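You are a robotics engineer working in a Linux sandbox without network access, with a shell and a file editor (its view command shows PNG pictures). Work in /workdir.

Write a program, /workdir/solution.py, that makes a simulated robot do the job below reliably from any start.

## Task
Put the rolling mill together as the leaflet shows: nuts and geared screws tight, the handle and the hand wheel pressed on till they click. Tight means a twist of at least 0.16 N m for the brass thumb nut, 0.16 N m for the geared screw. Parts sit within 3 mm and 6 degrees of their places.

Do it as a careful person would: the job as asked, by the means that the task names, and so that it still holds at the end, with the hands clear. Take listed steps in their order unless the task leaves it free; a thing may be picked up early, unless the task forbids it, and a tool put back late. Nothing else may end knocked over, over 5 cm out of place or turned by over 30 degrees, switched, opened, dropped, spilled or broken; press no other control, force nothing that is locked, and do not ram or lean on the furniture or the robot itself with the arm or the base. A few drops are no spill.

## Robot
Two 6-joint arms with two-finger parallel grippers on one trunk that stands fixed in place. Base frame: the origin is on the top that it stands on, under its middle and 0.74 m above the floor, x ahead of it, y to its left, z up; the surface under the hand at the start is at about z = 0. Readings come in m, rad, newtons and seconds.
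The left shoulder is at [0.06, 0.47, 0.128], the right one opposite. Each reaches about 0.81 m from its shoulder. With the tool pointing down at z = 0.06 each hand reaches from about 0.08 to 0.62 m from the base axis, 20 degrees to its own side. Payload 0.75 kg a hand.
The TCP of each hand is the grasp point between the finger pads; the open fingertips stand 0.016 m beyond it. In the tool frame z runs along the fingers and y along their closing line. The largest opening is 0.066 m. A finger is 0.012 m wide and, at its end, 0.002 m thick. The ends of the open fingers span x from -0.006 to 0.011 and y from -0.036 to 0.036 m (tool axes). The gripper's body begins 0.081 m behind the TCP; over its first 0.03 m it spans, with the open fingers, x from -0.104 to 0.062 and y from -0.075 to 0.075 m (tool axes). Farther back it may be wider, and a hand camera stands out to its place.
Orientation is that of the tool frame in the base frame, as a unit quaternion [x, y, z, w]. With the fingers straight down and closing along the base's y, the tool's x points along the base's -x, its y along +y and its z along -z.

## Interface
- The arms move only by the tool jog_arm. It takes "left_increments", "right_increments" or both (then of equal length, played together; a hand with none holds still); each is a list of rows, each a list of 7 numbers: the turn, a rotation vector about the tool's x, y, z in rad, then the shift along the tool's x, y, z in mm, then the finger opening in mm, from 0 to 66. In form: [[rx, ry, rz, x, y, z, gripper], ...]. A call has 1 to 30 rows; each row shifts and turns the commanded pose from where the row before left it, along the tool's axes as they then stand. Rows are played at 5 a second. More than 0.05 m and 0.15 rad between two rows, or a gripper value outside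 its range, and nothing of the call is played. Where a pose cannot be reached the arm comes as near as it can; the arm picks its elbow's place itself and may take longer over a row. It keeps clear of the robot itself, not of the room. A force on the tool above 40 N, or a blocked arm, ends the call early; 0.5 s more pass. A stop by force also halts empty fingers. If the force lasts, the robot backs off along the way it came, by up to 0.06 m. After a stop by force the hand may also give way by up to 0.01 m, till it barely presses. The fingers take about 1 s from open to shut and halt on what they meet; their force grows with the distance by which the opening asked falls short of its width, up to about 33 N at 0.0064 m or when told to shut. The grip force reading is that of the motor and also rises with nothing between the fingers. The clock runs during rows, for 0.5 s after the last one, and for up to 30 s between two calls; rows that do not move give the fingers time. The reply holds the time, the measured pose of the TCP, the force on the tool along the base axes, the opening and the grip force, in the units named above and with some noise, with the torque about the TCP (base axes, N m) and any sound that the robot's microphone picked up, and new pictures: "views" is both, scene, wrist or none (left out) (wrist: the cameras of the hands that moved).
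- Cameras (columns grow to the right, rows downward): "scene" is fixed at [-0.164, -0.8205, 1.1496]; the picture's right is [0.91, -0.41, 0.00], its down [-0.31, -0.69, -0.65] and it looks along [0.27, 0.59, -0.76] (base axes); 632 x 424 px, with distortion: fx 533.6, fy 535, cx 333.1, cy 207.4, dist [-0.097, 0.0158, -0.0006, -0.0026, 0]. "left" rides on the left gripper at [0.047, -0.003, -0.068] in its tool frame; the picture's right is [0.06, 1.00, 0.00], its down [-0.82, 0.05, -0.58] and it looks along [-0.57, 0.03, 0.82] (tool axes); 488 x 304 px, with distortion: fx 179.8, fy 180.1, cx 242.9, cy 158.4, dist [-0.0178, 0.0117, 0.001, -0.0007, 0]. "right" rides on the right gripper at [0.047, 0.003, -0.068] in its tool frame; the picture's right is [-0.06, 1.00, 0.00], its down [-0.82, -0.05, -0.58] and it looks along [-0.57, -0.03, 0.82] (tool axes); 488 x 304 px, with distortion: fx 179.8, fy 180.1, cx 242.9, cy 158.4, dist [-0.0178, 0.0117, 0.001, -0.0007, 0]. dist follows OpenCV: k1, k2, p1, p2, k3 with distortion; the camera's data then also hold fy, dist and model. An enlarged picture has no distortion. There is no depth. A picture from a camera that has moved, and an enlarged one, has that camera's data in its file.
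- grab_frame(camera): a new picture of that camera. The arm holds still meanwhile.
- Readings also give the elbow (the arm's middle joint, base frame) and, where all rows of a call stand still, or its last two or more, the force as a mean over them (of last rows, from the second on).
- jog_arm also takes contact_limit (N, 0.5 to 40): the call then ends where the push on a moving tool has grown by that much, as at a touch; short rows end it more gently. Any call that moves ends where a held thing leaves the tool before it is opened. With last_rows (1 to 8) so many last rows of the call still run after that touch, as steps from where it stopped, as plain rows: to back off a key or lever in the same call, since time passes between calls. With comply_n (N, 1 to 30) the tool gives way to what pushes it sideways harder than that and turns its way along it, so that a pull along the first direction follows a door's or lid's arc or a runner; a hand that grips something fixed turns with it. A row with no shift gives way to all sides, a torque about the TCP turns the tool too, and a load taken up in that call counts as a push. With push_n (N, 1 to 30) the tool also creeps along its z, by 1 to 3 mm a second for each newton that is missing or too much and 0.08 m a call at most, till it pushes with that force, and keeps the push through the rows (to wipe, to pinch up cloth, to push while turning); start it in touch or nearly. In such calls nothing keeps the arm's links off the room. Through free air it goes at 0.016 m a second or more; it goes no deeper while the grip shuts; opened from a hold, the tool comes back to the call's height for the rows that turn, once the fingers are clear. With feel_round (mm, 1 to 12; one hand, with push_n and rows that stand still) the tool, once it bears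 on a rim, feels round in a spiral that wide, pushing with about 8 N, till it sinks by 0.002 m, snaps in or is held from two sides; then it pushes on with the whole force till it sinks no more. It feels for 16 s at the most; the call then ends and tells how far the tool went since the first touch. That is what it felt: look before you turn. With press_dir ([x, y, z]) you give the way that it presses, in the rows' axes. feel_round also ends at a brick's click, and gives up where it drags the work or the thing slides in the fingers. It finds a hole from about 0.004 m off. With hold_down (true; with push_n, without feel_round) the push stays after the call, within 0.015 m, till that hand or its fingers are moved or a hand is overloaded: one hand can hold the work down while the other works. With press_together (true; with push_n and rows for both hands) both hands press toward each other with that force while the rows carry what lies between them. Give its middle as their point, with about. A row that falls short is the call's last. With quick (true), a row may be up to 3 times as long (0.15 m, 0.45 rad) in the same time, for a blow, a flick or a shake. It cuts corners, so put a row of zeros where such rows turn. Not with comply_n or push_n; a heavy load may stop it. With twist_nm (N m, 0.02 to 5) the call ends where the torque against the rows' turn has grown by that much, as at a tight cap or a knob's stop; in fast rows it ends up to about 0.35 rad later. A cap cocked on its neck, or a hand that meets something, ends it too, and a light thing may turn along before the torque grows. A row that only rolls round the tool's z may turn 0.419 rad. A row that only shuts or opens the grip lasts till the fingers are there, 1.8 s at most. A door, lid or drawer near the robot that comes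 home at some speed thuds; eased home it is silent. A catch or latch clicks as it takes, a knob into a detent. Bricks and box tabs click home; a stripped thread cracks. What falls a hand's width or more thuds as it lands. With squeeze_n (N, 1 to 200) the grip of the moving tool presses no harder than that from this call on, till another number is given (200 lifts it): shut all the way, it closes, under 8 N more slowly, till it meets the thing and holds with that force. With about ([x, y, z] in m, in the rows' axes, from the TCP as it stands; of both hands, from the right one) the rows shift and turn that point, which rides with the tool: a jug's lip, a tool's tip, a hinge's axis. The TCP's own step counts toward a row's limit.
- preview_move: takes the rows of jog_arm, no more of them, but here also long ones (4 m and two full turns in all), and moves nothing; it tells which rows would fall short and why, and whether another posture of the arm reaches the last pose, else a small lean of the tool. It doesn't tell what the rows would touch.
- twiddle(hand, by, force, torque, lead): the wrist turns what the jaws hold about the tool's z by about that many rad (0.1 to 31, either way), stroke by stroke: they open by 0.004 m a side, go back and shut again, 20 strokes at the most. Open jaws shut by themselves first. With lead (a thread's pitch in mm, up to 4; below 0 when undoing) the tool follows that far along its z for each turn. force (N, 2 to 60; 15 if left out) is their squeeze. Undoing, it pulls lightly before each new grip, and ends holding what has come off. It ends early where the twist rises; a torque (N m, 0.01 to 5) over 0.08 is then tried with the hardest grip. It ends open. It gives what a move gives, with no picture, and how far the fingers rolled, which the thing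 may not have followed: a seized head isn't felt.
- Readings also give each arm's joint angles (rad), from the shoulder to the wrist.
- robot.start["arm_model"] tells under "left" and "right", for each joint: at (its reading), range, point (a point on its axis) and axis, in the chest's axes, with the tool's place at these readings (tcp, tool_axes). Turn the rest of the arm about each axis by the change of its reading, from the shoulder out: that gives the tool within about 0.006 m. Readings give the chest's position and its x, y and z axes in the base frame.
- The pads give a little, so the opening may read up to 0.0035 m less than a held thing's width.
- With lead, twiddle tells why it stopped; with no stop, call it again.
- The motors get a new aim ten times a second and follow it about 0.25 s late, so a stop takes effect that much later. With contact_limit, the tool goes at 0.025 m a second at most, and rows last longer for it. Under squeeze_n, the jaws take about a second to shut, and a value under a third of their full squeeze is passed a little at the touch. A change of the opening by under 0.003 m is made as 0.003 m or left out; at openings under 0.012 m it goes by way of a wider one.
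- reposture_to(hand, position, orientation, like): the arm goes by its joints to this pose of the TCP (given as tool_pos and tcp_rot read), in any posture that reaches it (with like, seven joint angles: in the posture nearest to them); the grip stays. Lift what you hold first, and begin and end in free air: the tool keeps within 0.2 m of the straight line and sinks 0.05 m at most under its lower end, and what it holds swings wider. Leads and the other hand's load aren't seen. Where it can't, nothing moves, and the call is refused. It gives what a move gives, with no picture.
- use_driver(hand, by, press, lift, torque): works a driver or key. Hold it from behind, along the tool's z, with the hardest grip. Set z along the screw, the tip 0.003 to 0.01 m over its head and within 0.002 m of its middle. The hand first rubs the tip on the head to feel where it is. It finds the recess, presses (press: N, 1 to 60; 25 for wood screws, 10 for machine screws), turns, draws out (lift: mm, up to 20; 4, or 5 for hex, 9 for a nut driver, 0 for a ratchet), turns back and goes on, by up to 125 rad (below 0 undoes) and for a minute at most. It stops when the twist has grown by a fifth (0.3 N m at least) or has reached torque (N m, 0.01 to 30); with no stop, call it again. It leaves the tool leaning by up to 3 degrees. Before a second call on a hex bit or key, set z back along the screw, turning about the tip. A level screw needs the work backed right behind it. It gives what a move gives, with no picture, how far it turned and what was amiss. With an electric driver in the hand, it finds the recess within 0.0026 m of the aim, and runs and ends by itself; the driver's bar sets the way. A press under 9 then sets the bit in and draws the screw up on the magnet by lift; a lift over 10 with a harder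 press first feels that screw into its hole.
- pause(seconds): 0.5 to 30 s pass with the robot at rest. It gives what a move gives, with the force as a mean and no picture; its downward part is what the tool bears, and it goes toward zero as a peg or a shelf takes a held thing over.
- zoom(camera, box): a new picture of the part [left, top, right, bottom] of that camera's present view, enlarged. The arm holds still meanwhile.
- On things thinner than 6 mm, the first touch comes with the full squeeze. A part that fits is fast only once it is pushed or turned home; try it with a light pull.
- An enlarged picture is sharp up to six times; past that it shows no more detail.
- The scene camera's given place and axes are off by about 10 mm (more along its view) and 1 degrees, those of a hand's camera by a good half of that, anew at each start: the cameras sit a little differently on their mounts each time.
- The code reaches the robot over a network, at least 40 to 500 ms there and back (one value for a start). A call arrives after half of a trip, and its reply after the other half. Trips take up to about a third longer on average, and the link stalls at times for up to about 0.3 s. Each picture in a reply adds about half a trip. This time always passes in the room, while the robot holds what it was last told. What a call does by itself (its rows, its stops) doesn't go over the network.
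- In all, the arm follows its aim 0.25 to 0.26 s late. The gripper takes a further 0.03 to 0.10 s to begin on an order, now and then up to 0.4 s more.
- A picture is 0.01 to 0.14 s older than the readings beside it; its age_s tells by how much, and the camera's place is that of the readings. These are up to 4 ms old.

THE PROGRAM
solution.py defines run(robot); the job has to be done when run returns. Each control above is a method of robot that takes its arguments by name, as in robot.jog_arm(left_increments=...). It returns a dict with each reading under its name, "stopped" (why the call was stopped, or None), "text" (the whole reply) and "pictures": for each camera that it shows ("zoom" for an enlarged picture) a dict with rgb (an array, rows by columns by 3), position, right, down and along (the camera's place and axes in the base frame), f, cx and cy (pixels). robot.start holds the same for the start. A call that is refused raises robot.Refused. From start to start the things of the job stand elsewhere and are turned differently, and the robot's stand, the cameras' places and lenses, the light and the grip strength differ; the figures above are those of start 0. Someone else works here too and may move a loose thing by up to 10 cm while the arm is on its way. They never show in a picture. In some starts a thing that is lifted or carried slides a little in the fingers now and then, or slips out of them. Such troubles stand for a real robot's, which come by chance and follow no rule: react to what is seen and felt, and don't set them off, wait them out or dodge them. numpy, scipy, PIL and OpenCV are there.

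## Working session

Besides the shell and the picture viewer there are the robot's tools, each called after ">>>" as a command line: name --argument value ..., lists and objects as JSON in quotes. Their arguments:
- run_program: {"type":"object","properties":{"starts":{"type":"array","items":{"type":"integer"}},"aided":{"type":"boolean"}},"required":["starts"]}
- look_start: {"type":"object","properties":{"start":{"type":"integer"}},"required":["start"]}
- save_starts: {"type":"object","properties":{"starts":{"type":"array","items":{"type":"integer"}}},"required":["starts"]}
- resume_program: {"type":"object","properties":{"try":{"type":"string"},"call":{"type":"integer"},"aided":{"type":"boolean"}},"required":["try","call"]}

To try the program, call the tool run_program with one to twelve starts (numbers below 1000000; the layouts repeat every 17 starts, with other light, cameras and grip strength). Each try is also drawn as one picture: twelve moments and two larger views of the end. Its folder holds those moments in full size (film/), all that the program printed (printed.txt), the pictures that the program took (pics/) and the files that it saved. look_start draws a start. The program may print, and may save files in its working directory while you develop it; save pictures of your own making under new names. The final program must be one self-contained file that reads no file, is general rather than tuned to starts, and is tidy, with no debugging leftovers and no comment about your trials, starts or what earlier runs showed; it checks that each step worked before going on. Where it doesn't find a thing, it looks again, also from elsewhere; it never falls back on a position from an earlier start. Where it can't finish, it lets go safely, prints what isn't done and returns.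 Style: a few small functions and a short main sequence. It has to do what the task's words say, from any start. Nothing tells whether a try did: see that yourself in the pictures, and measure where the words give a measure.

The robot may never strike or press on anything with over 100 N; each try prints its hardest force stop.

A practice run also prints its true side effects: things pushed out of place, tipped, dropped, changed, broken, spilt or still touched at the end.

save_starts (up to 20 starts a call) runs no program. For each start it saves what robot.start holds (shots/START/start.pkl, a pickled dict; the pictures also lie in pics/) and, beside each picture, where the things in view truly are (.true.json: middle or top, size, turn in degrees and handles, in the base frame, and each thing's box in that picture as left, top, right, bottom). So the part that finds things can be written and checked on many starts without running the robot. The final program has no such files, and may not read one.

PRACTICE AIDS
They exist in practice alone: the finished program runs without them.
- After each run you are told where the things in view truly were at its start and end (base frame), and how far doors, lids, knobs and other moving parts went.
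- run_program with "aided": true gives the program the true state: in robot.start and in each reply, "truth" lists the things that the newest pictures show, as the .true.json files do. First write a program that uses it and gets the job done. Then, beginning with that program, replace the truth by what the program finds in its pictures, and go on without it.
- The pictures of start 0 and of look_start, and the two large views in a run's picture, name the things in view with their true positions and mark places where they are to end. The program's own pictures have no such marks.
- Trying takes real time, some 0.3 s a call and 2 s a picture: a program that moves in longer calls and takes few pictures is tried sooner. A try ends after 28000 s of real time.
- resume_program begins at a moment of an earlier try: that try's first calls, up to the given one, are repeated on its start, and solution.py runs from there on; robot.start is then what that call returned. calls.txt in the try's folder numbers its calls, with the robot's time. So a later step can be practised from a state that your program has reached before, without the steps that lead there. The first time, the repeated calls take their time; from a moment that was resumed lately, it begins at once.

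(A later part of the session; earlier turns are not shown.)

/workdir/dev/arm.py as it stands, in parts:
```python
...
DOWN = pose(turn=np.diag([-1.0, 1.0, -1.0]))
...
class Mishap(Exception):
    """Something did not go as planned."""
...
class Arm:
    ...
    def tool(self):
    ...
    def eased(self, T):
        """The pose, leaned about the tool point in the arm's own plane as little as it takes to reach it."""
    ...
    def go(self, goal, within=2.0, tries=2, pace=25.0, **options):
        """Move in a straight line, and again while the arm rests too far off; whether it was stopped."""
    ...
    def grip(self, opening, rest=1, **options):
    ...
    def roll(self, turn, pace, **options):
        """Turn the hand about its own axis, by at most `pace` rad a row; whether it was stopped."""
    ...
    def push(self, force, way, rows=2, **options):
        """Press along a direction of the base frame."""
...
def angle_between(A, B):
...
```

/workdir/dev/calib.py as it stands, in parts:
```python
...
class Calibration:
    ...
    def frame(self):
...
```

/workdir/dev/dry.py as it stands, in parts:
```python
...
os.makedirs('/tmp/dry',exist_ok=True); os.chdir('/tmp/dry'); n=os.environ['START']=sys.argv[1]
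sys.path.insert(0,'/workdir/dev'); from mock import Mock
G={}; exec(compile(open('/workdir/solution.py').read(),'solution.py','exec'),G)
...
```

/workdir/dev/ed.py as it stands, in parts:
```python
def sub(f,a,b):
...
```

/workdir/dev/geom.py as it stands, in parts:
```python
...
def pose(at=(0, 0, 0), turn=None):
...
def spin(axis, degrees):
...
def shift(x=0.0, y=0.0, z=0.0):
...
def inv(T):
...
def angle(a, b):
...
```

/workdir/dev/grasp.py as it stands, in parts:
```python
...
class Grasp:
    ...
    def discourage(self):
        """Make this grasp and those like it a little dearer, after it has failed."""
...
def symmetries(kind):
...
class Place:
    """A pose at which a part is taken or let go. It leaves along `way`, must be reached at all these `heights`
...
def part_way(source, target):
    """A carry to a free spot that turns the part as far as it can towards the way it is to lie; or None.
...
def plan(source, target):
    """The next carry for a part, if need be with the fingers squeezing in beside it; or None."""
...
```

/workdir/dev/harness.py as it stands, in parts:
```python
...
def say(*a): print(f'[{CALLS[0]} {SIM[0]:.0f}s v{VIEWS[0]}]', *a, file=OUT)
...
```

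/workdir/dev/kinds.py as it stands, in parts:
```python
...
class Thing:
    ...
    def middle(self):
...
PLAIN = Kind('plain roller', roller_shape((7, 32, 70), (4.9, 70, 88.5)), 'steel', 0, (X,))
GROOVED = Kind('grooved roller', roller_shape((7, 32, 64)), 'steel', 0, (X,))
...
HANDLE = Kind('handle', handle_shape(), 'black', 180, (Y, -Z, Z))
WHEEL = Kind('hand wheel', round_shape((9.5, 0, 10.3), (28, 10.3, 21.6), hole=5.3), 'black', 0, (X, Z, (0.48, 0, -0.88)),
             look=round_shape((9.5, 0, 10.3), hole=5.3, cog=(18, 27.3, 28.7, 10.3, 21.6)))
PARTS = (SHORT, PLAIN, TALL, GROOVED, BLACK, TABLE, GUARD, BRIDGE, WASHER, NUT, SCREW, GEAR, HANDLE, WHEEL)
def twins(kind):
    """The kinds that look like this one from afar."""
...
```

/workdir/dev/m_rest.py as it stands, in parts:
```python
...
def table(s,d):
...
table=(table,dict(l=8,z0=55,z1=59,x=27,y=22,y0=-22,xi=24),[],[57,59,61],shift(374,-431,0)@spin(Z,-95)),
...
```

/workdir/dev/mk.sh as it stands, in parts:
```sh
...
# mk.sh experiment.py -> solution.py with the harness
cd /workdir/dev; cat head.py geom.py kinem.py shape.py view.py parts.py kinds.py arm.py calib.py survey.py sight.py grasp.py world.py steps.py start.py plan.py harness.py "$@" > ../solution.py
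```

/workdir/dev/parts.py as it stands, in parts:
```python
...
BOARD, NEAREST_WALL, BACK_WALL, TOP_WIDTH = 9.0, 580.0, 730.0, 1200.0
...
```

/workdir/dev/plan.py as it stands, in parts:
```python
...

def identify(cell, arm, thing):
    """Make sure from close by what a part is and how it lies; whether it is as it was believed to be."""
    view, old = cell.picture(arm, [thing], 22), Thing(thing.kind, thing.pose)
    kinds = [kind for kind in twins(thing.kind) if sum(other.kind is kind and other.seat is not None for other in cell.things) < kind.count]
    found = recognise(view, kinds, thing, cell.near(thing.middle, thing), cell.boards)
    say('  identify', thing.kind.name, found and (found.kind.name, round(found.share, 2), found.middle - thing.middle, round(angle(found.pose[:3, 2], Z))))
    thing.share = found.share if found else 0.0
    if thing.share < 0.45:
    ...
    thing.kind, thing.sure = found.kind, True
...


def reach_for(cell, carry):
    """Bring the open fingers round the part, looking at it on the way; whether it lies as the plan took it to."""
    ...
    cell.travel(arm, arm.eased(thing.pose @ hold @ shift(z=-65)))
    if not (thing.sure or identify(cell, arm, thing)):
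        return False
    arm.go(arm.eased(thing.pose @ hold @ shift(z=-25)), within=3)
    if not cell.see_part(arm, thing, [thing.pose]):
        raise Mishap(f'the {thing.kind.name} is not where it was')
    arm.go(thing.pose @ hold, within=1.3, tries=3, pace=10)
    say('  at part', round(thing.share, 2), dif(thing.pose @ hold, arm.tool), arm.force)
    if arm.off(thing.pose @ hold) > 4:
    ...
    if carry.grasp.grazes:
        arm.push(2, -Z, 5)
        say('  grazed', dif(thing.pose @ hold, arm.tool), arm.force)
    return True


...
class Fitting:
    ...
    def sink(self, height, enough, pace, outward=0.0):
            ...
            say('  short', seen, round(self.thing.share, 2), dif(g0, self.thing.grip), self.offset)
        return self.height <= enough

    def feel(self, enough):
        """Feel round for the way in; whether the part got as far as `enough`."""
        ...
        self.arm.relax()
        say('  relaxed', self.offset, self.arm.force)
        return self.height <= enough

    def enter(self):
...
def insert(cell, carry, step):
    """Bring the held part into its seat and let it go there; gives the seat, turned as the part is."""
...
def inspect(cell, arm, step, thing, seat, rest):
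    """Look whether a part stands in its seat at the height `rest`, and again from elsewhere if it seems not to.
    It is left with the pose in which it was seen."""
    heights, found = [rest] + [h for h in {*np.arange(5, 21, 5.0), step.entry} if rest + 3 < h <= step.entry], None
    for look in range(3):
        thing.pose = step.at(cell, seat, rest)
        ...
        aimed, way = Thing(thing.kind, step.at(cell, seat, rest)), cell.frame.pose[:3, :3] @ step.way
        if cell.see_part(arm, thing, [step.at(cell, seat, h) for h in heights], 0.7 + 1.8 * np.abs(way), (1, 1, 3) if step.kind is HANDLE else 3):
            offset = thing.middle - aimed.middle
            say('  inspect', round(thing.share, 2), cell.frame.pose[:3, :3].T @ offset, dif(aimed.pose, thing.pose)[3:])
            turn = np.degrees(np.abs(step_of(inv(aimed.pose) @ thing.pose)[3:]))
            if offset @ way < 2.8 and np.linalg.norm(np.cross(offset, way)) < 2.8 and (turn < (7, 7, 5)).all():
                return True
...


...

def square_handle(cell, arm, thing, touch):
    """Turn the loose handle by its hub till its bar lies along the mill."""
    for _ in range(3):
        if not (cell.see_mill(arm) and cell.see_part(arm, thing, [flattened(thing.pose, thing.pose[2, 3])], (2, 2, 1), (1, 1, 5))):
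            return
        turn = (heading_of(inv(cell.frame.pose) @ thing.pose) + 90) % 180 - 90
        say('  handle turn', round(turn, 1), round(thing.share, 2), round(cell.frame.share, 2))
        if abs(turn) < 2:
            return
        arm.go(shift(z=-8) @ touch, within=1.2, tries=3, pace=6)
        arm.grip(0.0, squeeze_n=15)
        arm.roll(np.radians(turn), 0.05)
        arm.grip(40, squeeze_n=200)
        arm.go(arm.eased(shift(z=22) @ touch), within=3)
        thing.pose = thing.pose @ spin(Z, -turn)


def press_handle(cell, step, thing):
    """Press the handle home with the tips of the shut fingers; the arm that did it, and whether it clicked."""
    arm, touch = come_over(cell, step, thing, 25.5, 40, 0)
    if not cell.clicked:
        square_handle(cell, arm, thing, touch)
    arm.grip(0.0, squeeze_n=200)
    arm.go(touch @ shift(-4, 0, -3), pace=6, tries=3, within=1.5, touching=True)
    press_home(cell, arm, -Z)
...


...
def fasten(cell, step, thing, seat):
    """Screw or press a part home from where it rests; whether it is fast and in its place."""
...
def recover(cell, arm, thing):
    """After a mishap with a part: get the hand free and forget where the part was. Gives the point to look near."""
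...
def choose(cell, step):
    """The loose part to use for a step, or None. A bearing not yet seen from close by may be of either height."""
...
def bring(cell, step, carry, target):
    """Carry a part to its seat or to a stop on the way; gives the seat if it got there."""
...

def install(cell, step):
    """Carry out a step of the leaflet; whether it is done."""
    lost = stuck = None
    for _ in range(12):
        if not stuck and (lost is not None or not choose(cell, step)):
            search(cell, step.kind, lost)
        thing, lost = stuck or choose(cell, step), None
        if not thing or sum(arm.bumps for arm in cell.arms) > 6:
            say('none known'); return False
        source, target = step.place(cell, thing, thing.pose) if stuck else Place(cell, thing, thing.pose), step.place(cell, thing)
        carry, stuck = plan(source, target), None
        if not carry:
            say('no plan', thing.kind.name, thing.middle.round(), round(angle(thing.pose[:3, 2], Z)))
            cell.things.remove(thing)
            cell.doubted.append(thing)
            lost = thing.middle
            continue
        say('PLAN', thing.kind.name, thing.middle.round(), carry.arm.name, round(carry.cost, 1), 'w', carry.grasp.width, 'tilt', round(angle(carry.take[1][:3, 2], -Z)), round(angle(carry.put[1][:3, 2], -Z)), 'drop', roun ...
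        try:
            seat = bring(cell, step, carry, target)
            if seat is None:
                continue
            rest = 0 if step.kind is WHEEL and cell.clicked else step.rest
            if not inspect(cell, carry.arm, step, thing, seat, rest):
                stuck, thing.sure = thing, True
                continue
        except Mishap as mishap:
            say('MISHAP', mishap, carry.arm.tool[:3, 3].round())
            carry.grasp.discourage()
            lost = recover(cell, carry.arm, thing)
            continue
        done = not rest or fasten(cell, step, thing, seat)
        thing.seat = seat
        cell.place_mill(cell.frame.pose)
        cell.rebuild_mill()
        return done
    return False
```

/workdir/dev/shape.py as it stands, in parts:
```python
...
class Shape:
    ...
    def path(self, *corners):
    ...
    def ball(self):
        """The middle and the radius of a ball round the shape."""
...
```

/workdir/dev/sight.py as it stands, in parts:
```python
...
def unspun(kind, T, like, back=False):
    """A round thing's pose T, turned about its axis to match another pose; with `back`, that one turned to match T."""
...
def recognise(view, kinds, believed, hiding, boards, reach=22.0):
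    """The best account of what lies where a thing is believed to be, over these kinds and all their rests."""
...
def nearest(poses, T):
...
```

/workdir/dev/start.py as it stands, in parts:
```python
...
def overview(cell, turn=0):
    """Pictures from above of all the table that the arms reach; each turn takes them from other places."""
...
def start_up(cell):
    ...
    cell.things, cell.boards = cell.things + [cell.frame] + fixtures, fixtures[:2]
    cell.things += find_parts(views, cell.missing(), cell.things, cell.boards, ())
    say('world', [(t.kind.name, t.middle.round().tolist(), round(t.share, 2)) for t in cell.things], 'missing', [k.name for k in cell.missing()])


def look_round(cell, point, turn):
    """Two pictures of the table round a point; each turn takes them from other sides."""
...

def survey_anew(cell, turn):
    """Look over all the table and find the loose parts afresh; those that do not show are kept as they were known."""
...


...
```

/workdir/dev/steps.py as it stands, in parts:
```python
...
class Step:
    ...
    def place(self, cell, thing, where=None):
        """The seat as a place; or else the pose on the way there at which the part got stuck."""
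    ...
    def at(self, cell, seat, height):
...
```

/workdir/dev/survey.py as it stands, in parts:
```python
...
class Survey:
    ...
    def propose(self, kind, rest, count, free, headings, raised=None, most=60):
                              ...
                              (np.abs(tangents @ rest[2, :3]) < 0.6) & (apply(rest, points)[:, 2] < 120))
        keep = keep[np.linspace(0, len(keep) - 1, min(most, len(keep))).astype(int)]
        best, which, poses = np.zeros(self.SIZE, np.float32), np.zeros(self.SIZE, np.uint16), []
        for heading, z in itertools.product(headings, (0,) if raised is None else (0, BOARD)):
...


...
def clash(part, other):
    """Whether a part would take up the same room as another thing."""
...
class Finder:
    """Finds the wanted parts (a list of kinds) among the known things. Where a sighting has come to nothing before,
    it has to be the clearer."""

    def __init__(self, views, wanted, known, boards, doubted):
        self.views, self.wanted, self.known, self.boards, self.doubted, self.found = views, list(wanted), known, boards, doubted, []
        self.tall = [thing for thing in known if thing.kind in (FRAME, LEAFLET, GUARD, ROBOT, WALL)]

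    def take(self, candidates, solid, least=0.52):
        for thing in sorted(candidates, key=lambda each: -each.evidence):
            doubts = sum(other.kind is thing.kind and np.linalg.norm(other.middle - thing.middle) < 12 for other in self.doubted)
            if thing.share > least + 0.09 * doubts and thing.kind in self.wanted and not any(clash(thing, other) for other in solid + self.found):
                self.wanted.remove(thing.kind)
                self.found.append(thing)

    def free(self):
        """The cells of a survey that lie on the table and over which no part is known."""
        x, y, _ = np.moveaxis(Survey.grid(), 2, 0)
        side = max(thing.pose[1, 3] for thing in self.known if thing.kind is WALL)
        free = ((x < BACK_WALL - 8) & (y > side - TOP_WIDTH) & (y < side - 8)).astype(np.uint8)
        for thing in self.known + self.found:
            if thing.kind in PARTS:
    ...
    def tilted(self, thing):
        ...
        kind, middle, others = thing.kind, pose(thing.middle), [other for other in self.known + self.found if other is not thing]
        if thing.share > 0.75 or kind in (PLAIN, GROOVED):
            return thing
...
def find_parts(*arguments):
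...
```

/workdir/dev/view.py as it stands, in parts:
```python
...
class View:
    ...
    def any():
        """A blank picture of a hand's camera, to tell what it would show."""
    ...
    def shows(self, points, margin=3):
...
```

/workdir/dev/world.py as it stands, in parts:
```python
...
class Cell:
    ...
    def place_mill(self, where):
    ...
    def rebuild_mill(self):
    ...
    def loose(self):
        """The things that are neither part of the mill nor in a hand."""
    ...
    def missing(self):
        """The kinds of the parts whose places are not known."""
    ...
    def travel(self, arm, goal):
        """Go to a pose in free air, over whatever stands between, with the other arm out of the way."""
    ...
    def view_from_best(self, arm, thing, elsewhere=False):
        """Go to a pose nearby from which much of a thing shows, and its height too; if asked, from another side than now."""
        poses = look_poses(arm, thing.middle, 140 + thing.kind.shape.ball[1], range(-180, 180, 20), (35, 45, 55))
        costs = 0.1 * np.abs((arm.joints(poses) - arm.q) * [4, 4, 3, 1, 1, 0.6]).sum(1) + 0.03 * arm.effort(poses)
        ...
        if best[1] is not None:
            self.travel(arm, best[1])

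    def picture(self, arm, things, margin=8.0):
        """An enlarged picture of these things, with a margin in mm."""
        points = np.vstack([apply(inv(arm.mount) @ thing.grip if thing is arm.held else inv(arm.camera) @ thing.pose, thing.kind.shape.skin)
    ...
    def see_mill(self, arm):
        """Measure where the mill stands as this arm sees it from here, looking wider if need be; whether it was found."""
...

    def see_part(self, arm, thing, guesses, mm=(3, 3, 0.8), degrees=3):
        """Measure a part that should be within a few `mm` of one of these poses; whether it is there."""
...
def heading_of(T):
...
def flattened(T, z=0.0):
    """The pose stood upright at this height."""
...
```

```bash
cd /workdir/dev; cat > /tmp/e4.py <<'E'
import sys; sys.path.insert(0,'/workdir/dev')
from ed import sub
# ---- finder
sub('survey.py','''    """Finds the wanted parts (a list of kinds) among the known things. Where a sighting has come to nothing before,
    it has to be the clearer."""

    def __init__(self, views, wanted, known, boards, doubted):
        self.views, self.wanted, self.known, self.boards, self.doubted, self.found = views, list(wanted), known, boards, doubted, []
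''','''    """Finds the wanted parts (a list of kinds) among the known things. Each sighting has to pass `check`,
    and where one has come to nothing before, it has to be the clearer."""

    def __init__(self, views, wanted, known, boards, doubted=(), check=bool):
        self.views, self.wanted, self.known, self.boards, self.found = views, list(wanted), list(known), boards, []
        self.doubted, self.check = doubted, check
''')
sub('survey.py','''        for thing in sorted(candidates, key=lambda each: -each.evidence):
            doubts = sum(other.kind is thing.kind and np.linalg.norm(other.middle - thing.middle) < 12 for other in self.doubted)
            if thing.share > least + 0.09 * doubts and thing.kind in self.wanted and not any(clash(thing, other) for other in solid + self.found):
                self.wanted.remove(thing.kind)
                self.found.append(thing)
''','''        for thing in sorted(candidates, key=lambda each: -each.evidence):
            near = max(12, thing.kind.shape.ball[1] / 2)
            doubts = sum(other.kind is thing.kind and np.linalg.norm(other.middle - thing.middle) < near for other in self.doubted)
            others = [other for other in solid + self.found if other.kind in PARTS or thing.share < 0.8 or self.check is bool]
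            if thing.share > least + 0.15 * doubts and thing.kind in self.wanted and not any(clash(thing, other) for other in others) \\
                    and self.check(thing):
                self.found.append(thing)
                if thing.kind in self.wanted:
                    self.wanted.remove(thing.kind)
''')
sub('survey.py','''        free = ((x < BACK_WALL - 8) & (y > side - TOP_WIDTH) & (y < side - 8)).astype(np.uint8)
''','''        free = ((x < BACK_WALL - 8) & (y > side - TOP_WIDTH) & (y < side - 8) & (np.hypot(x - 60, abs(y) - 470) > 122)).astype(np.uint8)
''')
sub('survey.py',"if thing.share > 0.75 or kind in (PLAIN, GROOVED):","if thing.share > 0.75 or thing.sure or kind in (PLAIN, GROOVED):")
sub('survey.py','''        keep = keep[np.linspace(0, len(keep) - 1, min(most, len(keep))).astype(int)]
        best,''','''        if len(keep) < 4:
            return []
        keep = keep[np.linspace(0, len(keep) - 1, min(most, len(keep))).astype(int)]
        best,''')
sub('start.py',"cell.things += find_parts(views, cell.missing(), cell.things, cell.boards, ())","cell.things += find_parts(views, cell.missing(), cell.things, cell.boards)")
s=open('start.py').read(); i=s.index('def survey_anew')
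s=s[:i]+'''def confirm(cell, thing):
    """Look at a sighting from close by, and if in doubt from another side too; whether the part is there."""
    arm, sighting = cell.arms[int(thing.middle[1] < 0)], Thing(thing.kind, thing.pose)
    cell.things.append(thing)
    for elsewhere in (False, True):
        if not cell.view_from_best(arm, thing, elsewhere) or cell.identify(arm, thing, 0.58) or thing.share < 0.35:
            break
    cell.things.remove(thing)
    if not thing.sure:
        cell.doubted.append(sighting)
    return thing.sure


def survey_anew(cell, check):
    """Look over all the table and find the loose parts afresh; those that do not show are kept as they were known."""
    cell.surveys += 1
    views, old = overview(cell, cell.surveys), [thing for thing in cell.loose() if thing.kind in PARTS and not thing.sure]
    known = [thing for thing in cell.things if thing not in old]
    found = find_parts(views, cell.missing() + [thing.kind for thing in old], known, cell.boards, cell.doubted, check)
    cell.things = known + found
    for thing in old:
        if thing.kind in cell.missing() and all(np.linalg.norm(thing.middle - other.middle) > 15 for other in found):
            cell.things.append(thing)
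    say('survey', cell.surveys, [(t.kind.name, t.middle.round().tolist(), round(t.share, 2), round(angle(t.pose[:3, 2], Z))) for t in found], 'missing', [k.name for k in cell.missing()])


def search(cell, kind, point):
    """Look for a part of this kind: near the point where one was lost, then all over the table."""
    views, check = [], lambda thing: thing.kind is not kind or confirm(cell, thing)
    for turn in range(2 * (point is None), 5):
        if turn < 2:
            views += look_round(cell, point, turn)
            found = find_parts(views, [kind], cell.things, cell.boards, cell.doubted, check)
            cell.things += found
            say('search', turn, [(t.kind.name, t.middle.round().tolist(), round(t.share, 2), round(angle(t.pose[:3, 2], Z))) for t in found])
        else:
            survey_anew(cell, check)
        if any(thing.kind is kind and (thing.sure or turn > 1) for thing in cell.loose()):
            return

'''
open('start.py','w').write(s)
sub('world.py','''        """Go to a pose nearby from which much of a thing shows, and its height too; if asked, from another side than now."""''','''        """Go to a pose nearby from which much of a thing shows, and its height too; if asked, from another side than now.
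        Tells whether there is such a pose."""''')
sub('world.py','''            self.travel(arm, best[1])

    def picture''','''            self.travel(arm, best[1])
        return best[1] is not None

    def picture''')
sub('world.py','''    def see_part(self''','''    def identify(self, arm, thing, least):
        """Make sure from close by what a part is and how it lies; whether at least this share of its edges shows."""
        kinds = [kind for kind in twins(thing.kind) if sum(other.kind is kind and other.seat is not None for other in self.things) < kind.count]
        found = recognise(self.picture(arm, [thing], 22), kinds, thing, self.near(thing.middle, thing), self.boards)
        say('  identify', thing.kind.name, found and (found.kind.name, round(found.share, 2), found.middle - thing.middle, round(angle(found.pose[:3, 2], Z))))
        thing.share = found.share if found else 0.0
        thing.sure = thing.share > least
        if thing.sure:
            thing.kind, thing.pose = found.kind, unspun(found.kind, nearest(found.pose @ symmetries(found.kind), thing.pose), thing.pose)
        return thing.sure

    def see_part(self''')
s=open('plan.py').read(); i,j=s.index('def identify'),s.index('def reach_for'); open('plan.py','w').write(s[:i]+s[j:])
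sub('plan.py','''    if not (thing.sure or identify(cell, arm, thing)):
        return False
''','''    believed = Thing(thing.kind, thing.pose)
    if not (thing.sure or cell.identify(arm, thing, 0.44)):
        raise Mishap(f'the {thing.kind.name} is not there')
    if thing.kind is not believed.kind or angle_between(thing.pose, believed.pose) > 6 or np.linalg.norm(thing.middle - believed.middle) > 8:
        return False
''')
sub('plan.py',"    arm.go(thing.pose @ hold, within=1.3, tries=3, pace=10)\n","    arm.go(thing.pose @ hold, within=1.3, tries=3, pace=10, **{'contact_limit': 20} if carry.source.margin < 0 else {})\n")
sub('plan.py',"        arm.push(2, -Z, 5)\n","        arm.go(shift(z=-2.5) @ thing.pose @ hold, tries=1, pace=3, touching=True)\n        arm.push(6, -Z, 5)\n")
sub('plan.py','''        return self.height <= enough

    def feel''','''        return self.height <= enough and self.aside < 7

    def feel''')
sub('plan.py','''        say('  relaxed', self.offset, self.arm.force)
        return self.height <= enough
''','''        say('  relaxed', self.offset, self.arm.force)
        return self.height <= enough and self.aside < 7
''')
# ---- handle
sub('plan.py','''    heights, found = [rest] + [h for h in {*np.arange(5, 21, 5.0), step.entry} if rest + 3 < h <= step.entry], None
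''','''    spins = step.kind is HANDLE and rest > 0
    stands = [(rest, 0)] + [(h, 0) for h in {*np.arange(5, 21, 5.0), step.entry} if rest + 3 < h <= step.entry]
    stands, found = stands + [(rest, turn) for turn in range(-85, 90, 10) if spins], None
''')
sub('plan.py','''        if cell.see_part(arm, thing, [step.at(cell, seat, h) for h in heights], 0.7 + 1.8 * np.abs(way), (1, 1, 3) if step.kind is HANDLE else 3):
''','''        guesses = [step.at(cell, seat, height) @ spin(Z, turn) for height, turn in stands]
        if cell.see_part(arm, thing, guesses, 0.7 + 1.8 * np.abs(way), (1, 1, 3) if step.kind is HANDLE else 3):
''')
sub('plan.py',"(turn < (7, 7, 5)).all():","(turn < (7, 7, 180 if spins else 5)).all():")
s=open('plan.py').read(); i,j=s.index('def square_handle'),s.index('def press_handle')
open('plan.py','w').write(s[:i]+'''def square_handle(cell, arm, thing, touch):
    """Turn the loose handle by its hub till its bar lies along the mill; gives the hand's pose `touch`, turned with it."""
    for _ in range(4):
        guesses = [flattened(thing.pose, thing.pose[2, 3]) @ spin(Z, turn) for turn in range(-90, 90, 15)]
        if not (cell.see_mill(arm) and cell.see_part(arm, thing, guesses, (2, 2, 1), (1, 1, 5))):
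            break
        turn = (heading_of(inv(cell.frame.pose) @ thing.pose) + 90) % 180 - 90
        touch = nearest([pose(touch[:3, 3], flattened(thing.pose)[:3, :3]) @ DOWN @ spin(Z, half) for half in (0, 180)], touch)
        say('  handle turn', round(turn, 1), round(thing.share, 2), round(cell.frame.share, 2))
        if abs(turn) < 2:
            return touch
        arm.go(arm.eased(shift(z=22) @ touch), within=3)
        arm.go(shift(z=-8) @ touch, within=1.2, tries=3, pace=6)
        arm.grip(0.0, squeeze_n=15)
        arm.roll(np.radians(turn), 0.05)
        arm.grip(40, squeeze_n=200)
        touch, thing.pose = touch @ spin(Z, turn), thing.pose @ spin(Z, -turn)
        arm.go(arm.eased(shift(z=22) @ touch), within=3)
    if abs((heading_of(inv(cell.frame.pose) @ thing.pose) + 90) % 180 - 90) > 3.5:
        raise Mishap('the handle does not lie along the mill')
    return touch


'''+s[j:])
sub('plan.py',"        square_handle(cell, arm, thing, touch)\n","        touch = square_handle(cell, arm, thing, touch)\n")
# ---- install
s=open('plan.py').read(); i=s.index('def install')
open('plan.py','w').write(s[:i]+'''def install(cell, step):
    """Carry out a step of the leaflet; whether it is done. A part that twice sits badly is taken out and looked at afresh."""
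    lost, stuck, misfits = None, None, 0
    for _ in range(14):
        if not stuck and (lost is not None or not choose(cell, step)):
            search(cell, step.kind, lost)
        thing, lost = stuck or choose(cell, step), None
        if not thing or sum(arm.bumps for arm in cell.arms) > 6:
            say('none known'); return False
        source, target = step.place(cell, thing, thing.pose) if stuck else Place(cell, thing, thing.pose), step.place(cell, thing)
        carry, stuck = stuck and misfits % 2 == 0 and part_way(source, target) or plan(source, target), None
        if not carry:
            say('no plan', thing.kind.name, thing.middle.round(), round(angle(thing.pose[:3, 2], Z)))
            cell.things.remove(thing)
            cell.doubted.append(thing)
            lost = thing.middle
            continue
        say('PLAN', thing.kind.name, thing.middle.round(), carry.arm.name, round(carry.cost, 1), 'w', carry.grasp.width, 'tilt', round(angle(carry.take[1][:3, 2], -Z)), round(angle(carry.put[1][:3, 2], -Z)), 'drop', round(carry.put[3], 1), 'direct' if carry.target is target else carry.target.pose[:3, 3], 'BOLD' * (source.margin < 0))
        try:
            seat = bring(cell, step, carry, target)
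            if seat is None:
                continue
            rest = 0 if step.kind is WHEEL and cell.clicked else step.rest
            if not inspect(cell, carry.arm, step, thing, seat, rest):
                stuck, thing.sure, misfits = thing, True, misfits + 1
                continue
        except Mishap as mishap:
            say('MISHAP', mishap, carry.arm.tool[:3, 3].round())
            carry.grasp.discourage()
            lost = recover(cell, carry.arm, thing)
            continue
        done = not rest or fasten(cell, step, thing, seat)
        thing.seat = seat
        cell.place_mill(cell.frame.pose)
        cell.rebuild_mill()
        return done
    return False

''')
E
python /tmp/e4.py; cat dry.py; cat mock.py | head -60
```

```text
"""dry.py START [words]: mock run from the saved survey world (no startup)."""
import sys,os,pickle,glob,numpy as np
os.makedirs('/tmp/dry',exist_ok=True); os.chdir('/tmp/dry'); n=os.environ['START']=sys.argv[1]
sys.path.insert(0,'/workdir/dev'); from mock import Mock
G={}; exec(compile(open('/workdir/solution.py').read(),'solution.py','exec'),G)
G['Arm'].softness=lambda s,q:np.zeros((2,6))
_t=G['_track']; G['_track']=lambda v,k,seen,*a:(lambda r:(seen,r[1],0.8))(_t(v,k,seen,*a))
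def rec(view,kinds,b,*a,**k):
    t=G['Thing'](b.kind,b.pose); t.share=.8; return t
G['_recognise']=rec
_p=G['lift']
def lift(cell,carry): M.width=carry.grasp.width; return _p(cell,carry)
G['lift']=lift
W=[G['Thing'](G['KK'][a],b) for a,b,_ in pickle.load(open(f'/workdir/dev/world{n}.pkl','rb'))]
def find_frame(cell): cell.calibration.begin(W[0].pose); return cell.arms[0]
G['find_frame']=find_frame; G['find_fixtures']=lambda *a:(W[1:4],640.); _fp=G['find_parts']
G['find_parts']=lambda *a:W[4:] if len(a[1])>19 else []
M=Mock(G,int(n))
try: G['run'](M)
finally: print('\n'.join(l[:200] for l in open('out.txt').read().split('\n') if any(w in l for w in sys.argv[2:] or ['PLAN','FAIL','MISHAP','no plan'])))
"""Kinematic stand-in for the robot, to catch plain programming errors."""
import pickle, numpy as np
class Mock:
    Refused=RuntimeError
    def __init__(s,G,n=0):
        s.G=G; s.start=pickle.load(open(f'/workdir/shots/{n}/start.pkl','rb')); s.r=dict(s.start); s.calls=0
    def jog_arm(s,**k):
        G=s.G; s.calls+=1; r=dict(s.r); r['stopped']=None; r['text']=''
        for name,side in (('left',1),('right',-1)):
            rows=k.get(name+'_increments')
            if not rows: continue
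            assert len(rows)<=30
            T=G['pose'](1000*np.array(r[name+'_tool_pos']),G['Rotation'].from_quat(r[name+'_tcp_rot']).as_matrix())
            for w in rows:
                assert np.linalg.norm(w[3:6])<=50 and (np.linalg.norm(w[:3])<=.15 or np.linalg.norm(w[:2])+np.linalg.norm(w[3:6])==0 and abs(w[2])<.419) and 0<=w[6]<=66,w
                T=T@G['nudge'](np.r_[w[3:6],w[:3]])
            q=G['backward'](T,side)[0]
            r[name+'_tool_pos']=T[:3,3]/1000; r[name+'_tcp_rot']=G['Rotation'].from_matrix(T[:3,:3]).as_quat()
            r[name+'_joint angles']=np.insert(q,2,0); r[name+'_grip_width']=(w[6] or getattr(s,'width',0))/1000
        s.r=r; return r
    def zoom(s,camera,box):
        k=488/(box[2]-box[0]); rgb=np.random.randint(100,110,(308,488,3)).astype(np.uint8); rgb[140:160,230:260]=(20,40,120)
        return dict(pictures=dict(zoom=dict(rgb=rgb,f=180*k,cx=(243-box[0])*k,cy=(158-box[1])*k)))
```

```bash
cd /workdir/dev; ls; cat mk.sh; wc -l head.py geom.py kinem.py shape.py view.py parts.py kinds.py arm.py calib.py survey.py sight.py grasp.py world.py steps.py start.py plan.py harness.py x4.py x6.py
```

```text
arm.py
bw.py
cal1.pkl
cal1.py
cal2.py
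calib.py
crop.py
devlib.py
dry.py
e1.py
e2.py
e3.py
e4.py
e5.py
e6.py
e7.py
ed.py
explore_lib.py
fr1.py
geom.py
grasp.py
harness.py
head.py
jg.py
kin.py
kin2.py
kinds.py
kinem.py
lib.py
logger.py
lv.py
m_blocks.py
m_board.py
m_cog.py
m_cog2.py
m_fing.py
m_frame.py
m_han.py
m_leaf.py
m_rest.py
meas2.py
measure.py
mk.sh
mock.py
mos.py
o.sh
old
ov.sh
parts.py
plan.py
plot.py
sag.py
sag2.py
sag3.py
sag4.py
shape.py
showlog.py
sight.py
st1.py
st2.py
start.py
steps.py
stiff.py
stiff2.py
survey.py
sv.py
t1.py
t10.py
t11.py
t12.py
t13.py
t14.py
t15.py
t16.py
t17.py
t18.py
t19.py
t2.py
t20.py
t21.py
t22.py
t23.py
t24.py
t25.py
t3.py
t4.py
t5.py
t6.py
t7.py
t8.py
t9.py
tp.py
tp2.py
view.py
world.py
world0.pkl
world1.pkl
world10.pkl
world11.pkl
world12.pkl
world13.pkl
world14.pkl
world2.pkl
world3.pkl
world4.pkl
world5.pkl
world6.pkl
world7.pkl
world8.pkl
world9.pkl
x1.py
x2.py
x3.py
x4.py
x5.py
x6.py
#!/bin/bash
# mk.sh experiment.py -> solution.py with the harness
cd /workdir/dev; cat head.py geom.py kinem.py shape.py view.py parts.py kinds.py arm.py calib.py survey.py sight.py grasp.py world.py steps.py start.py plan.py harness.py "$@" > ../solution.py
     9 head.py
    47 geom.py
    51 kinem.py
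   129 shape.py
   149 view.py
   199 parts.py
    94 kinds.py
   207 arm.py
   101 calib.py
   264 survey.py
    87 sight.py
   187 grasp.py
   180 world.py
    39 steps.py
   155 start.py
   460 plan.py
    96 harness.py
    10 x4.py
    29 x6.py
  2493 total
```

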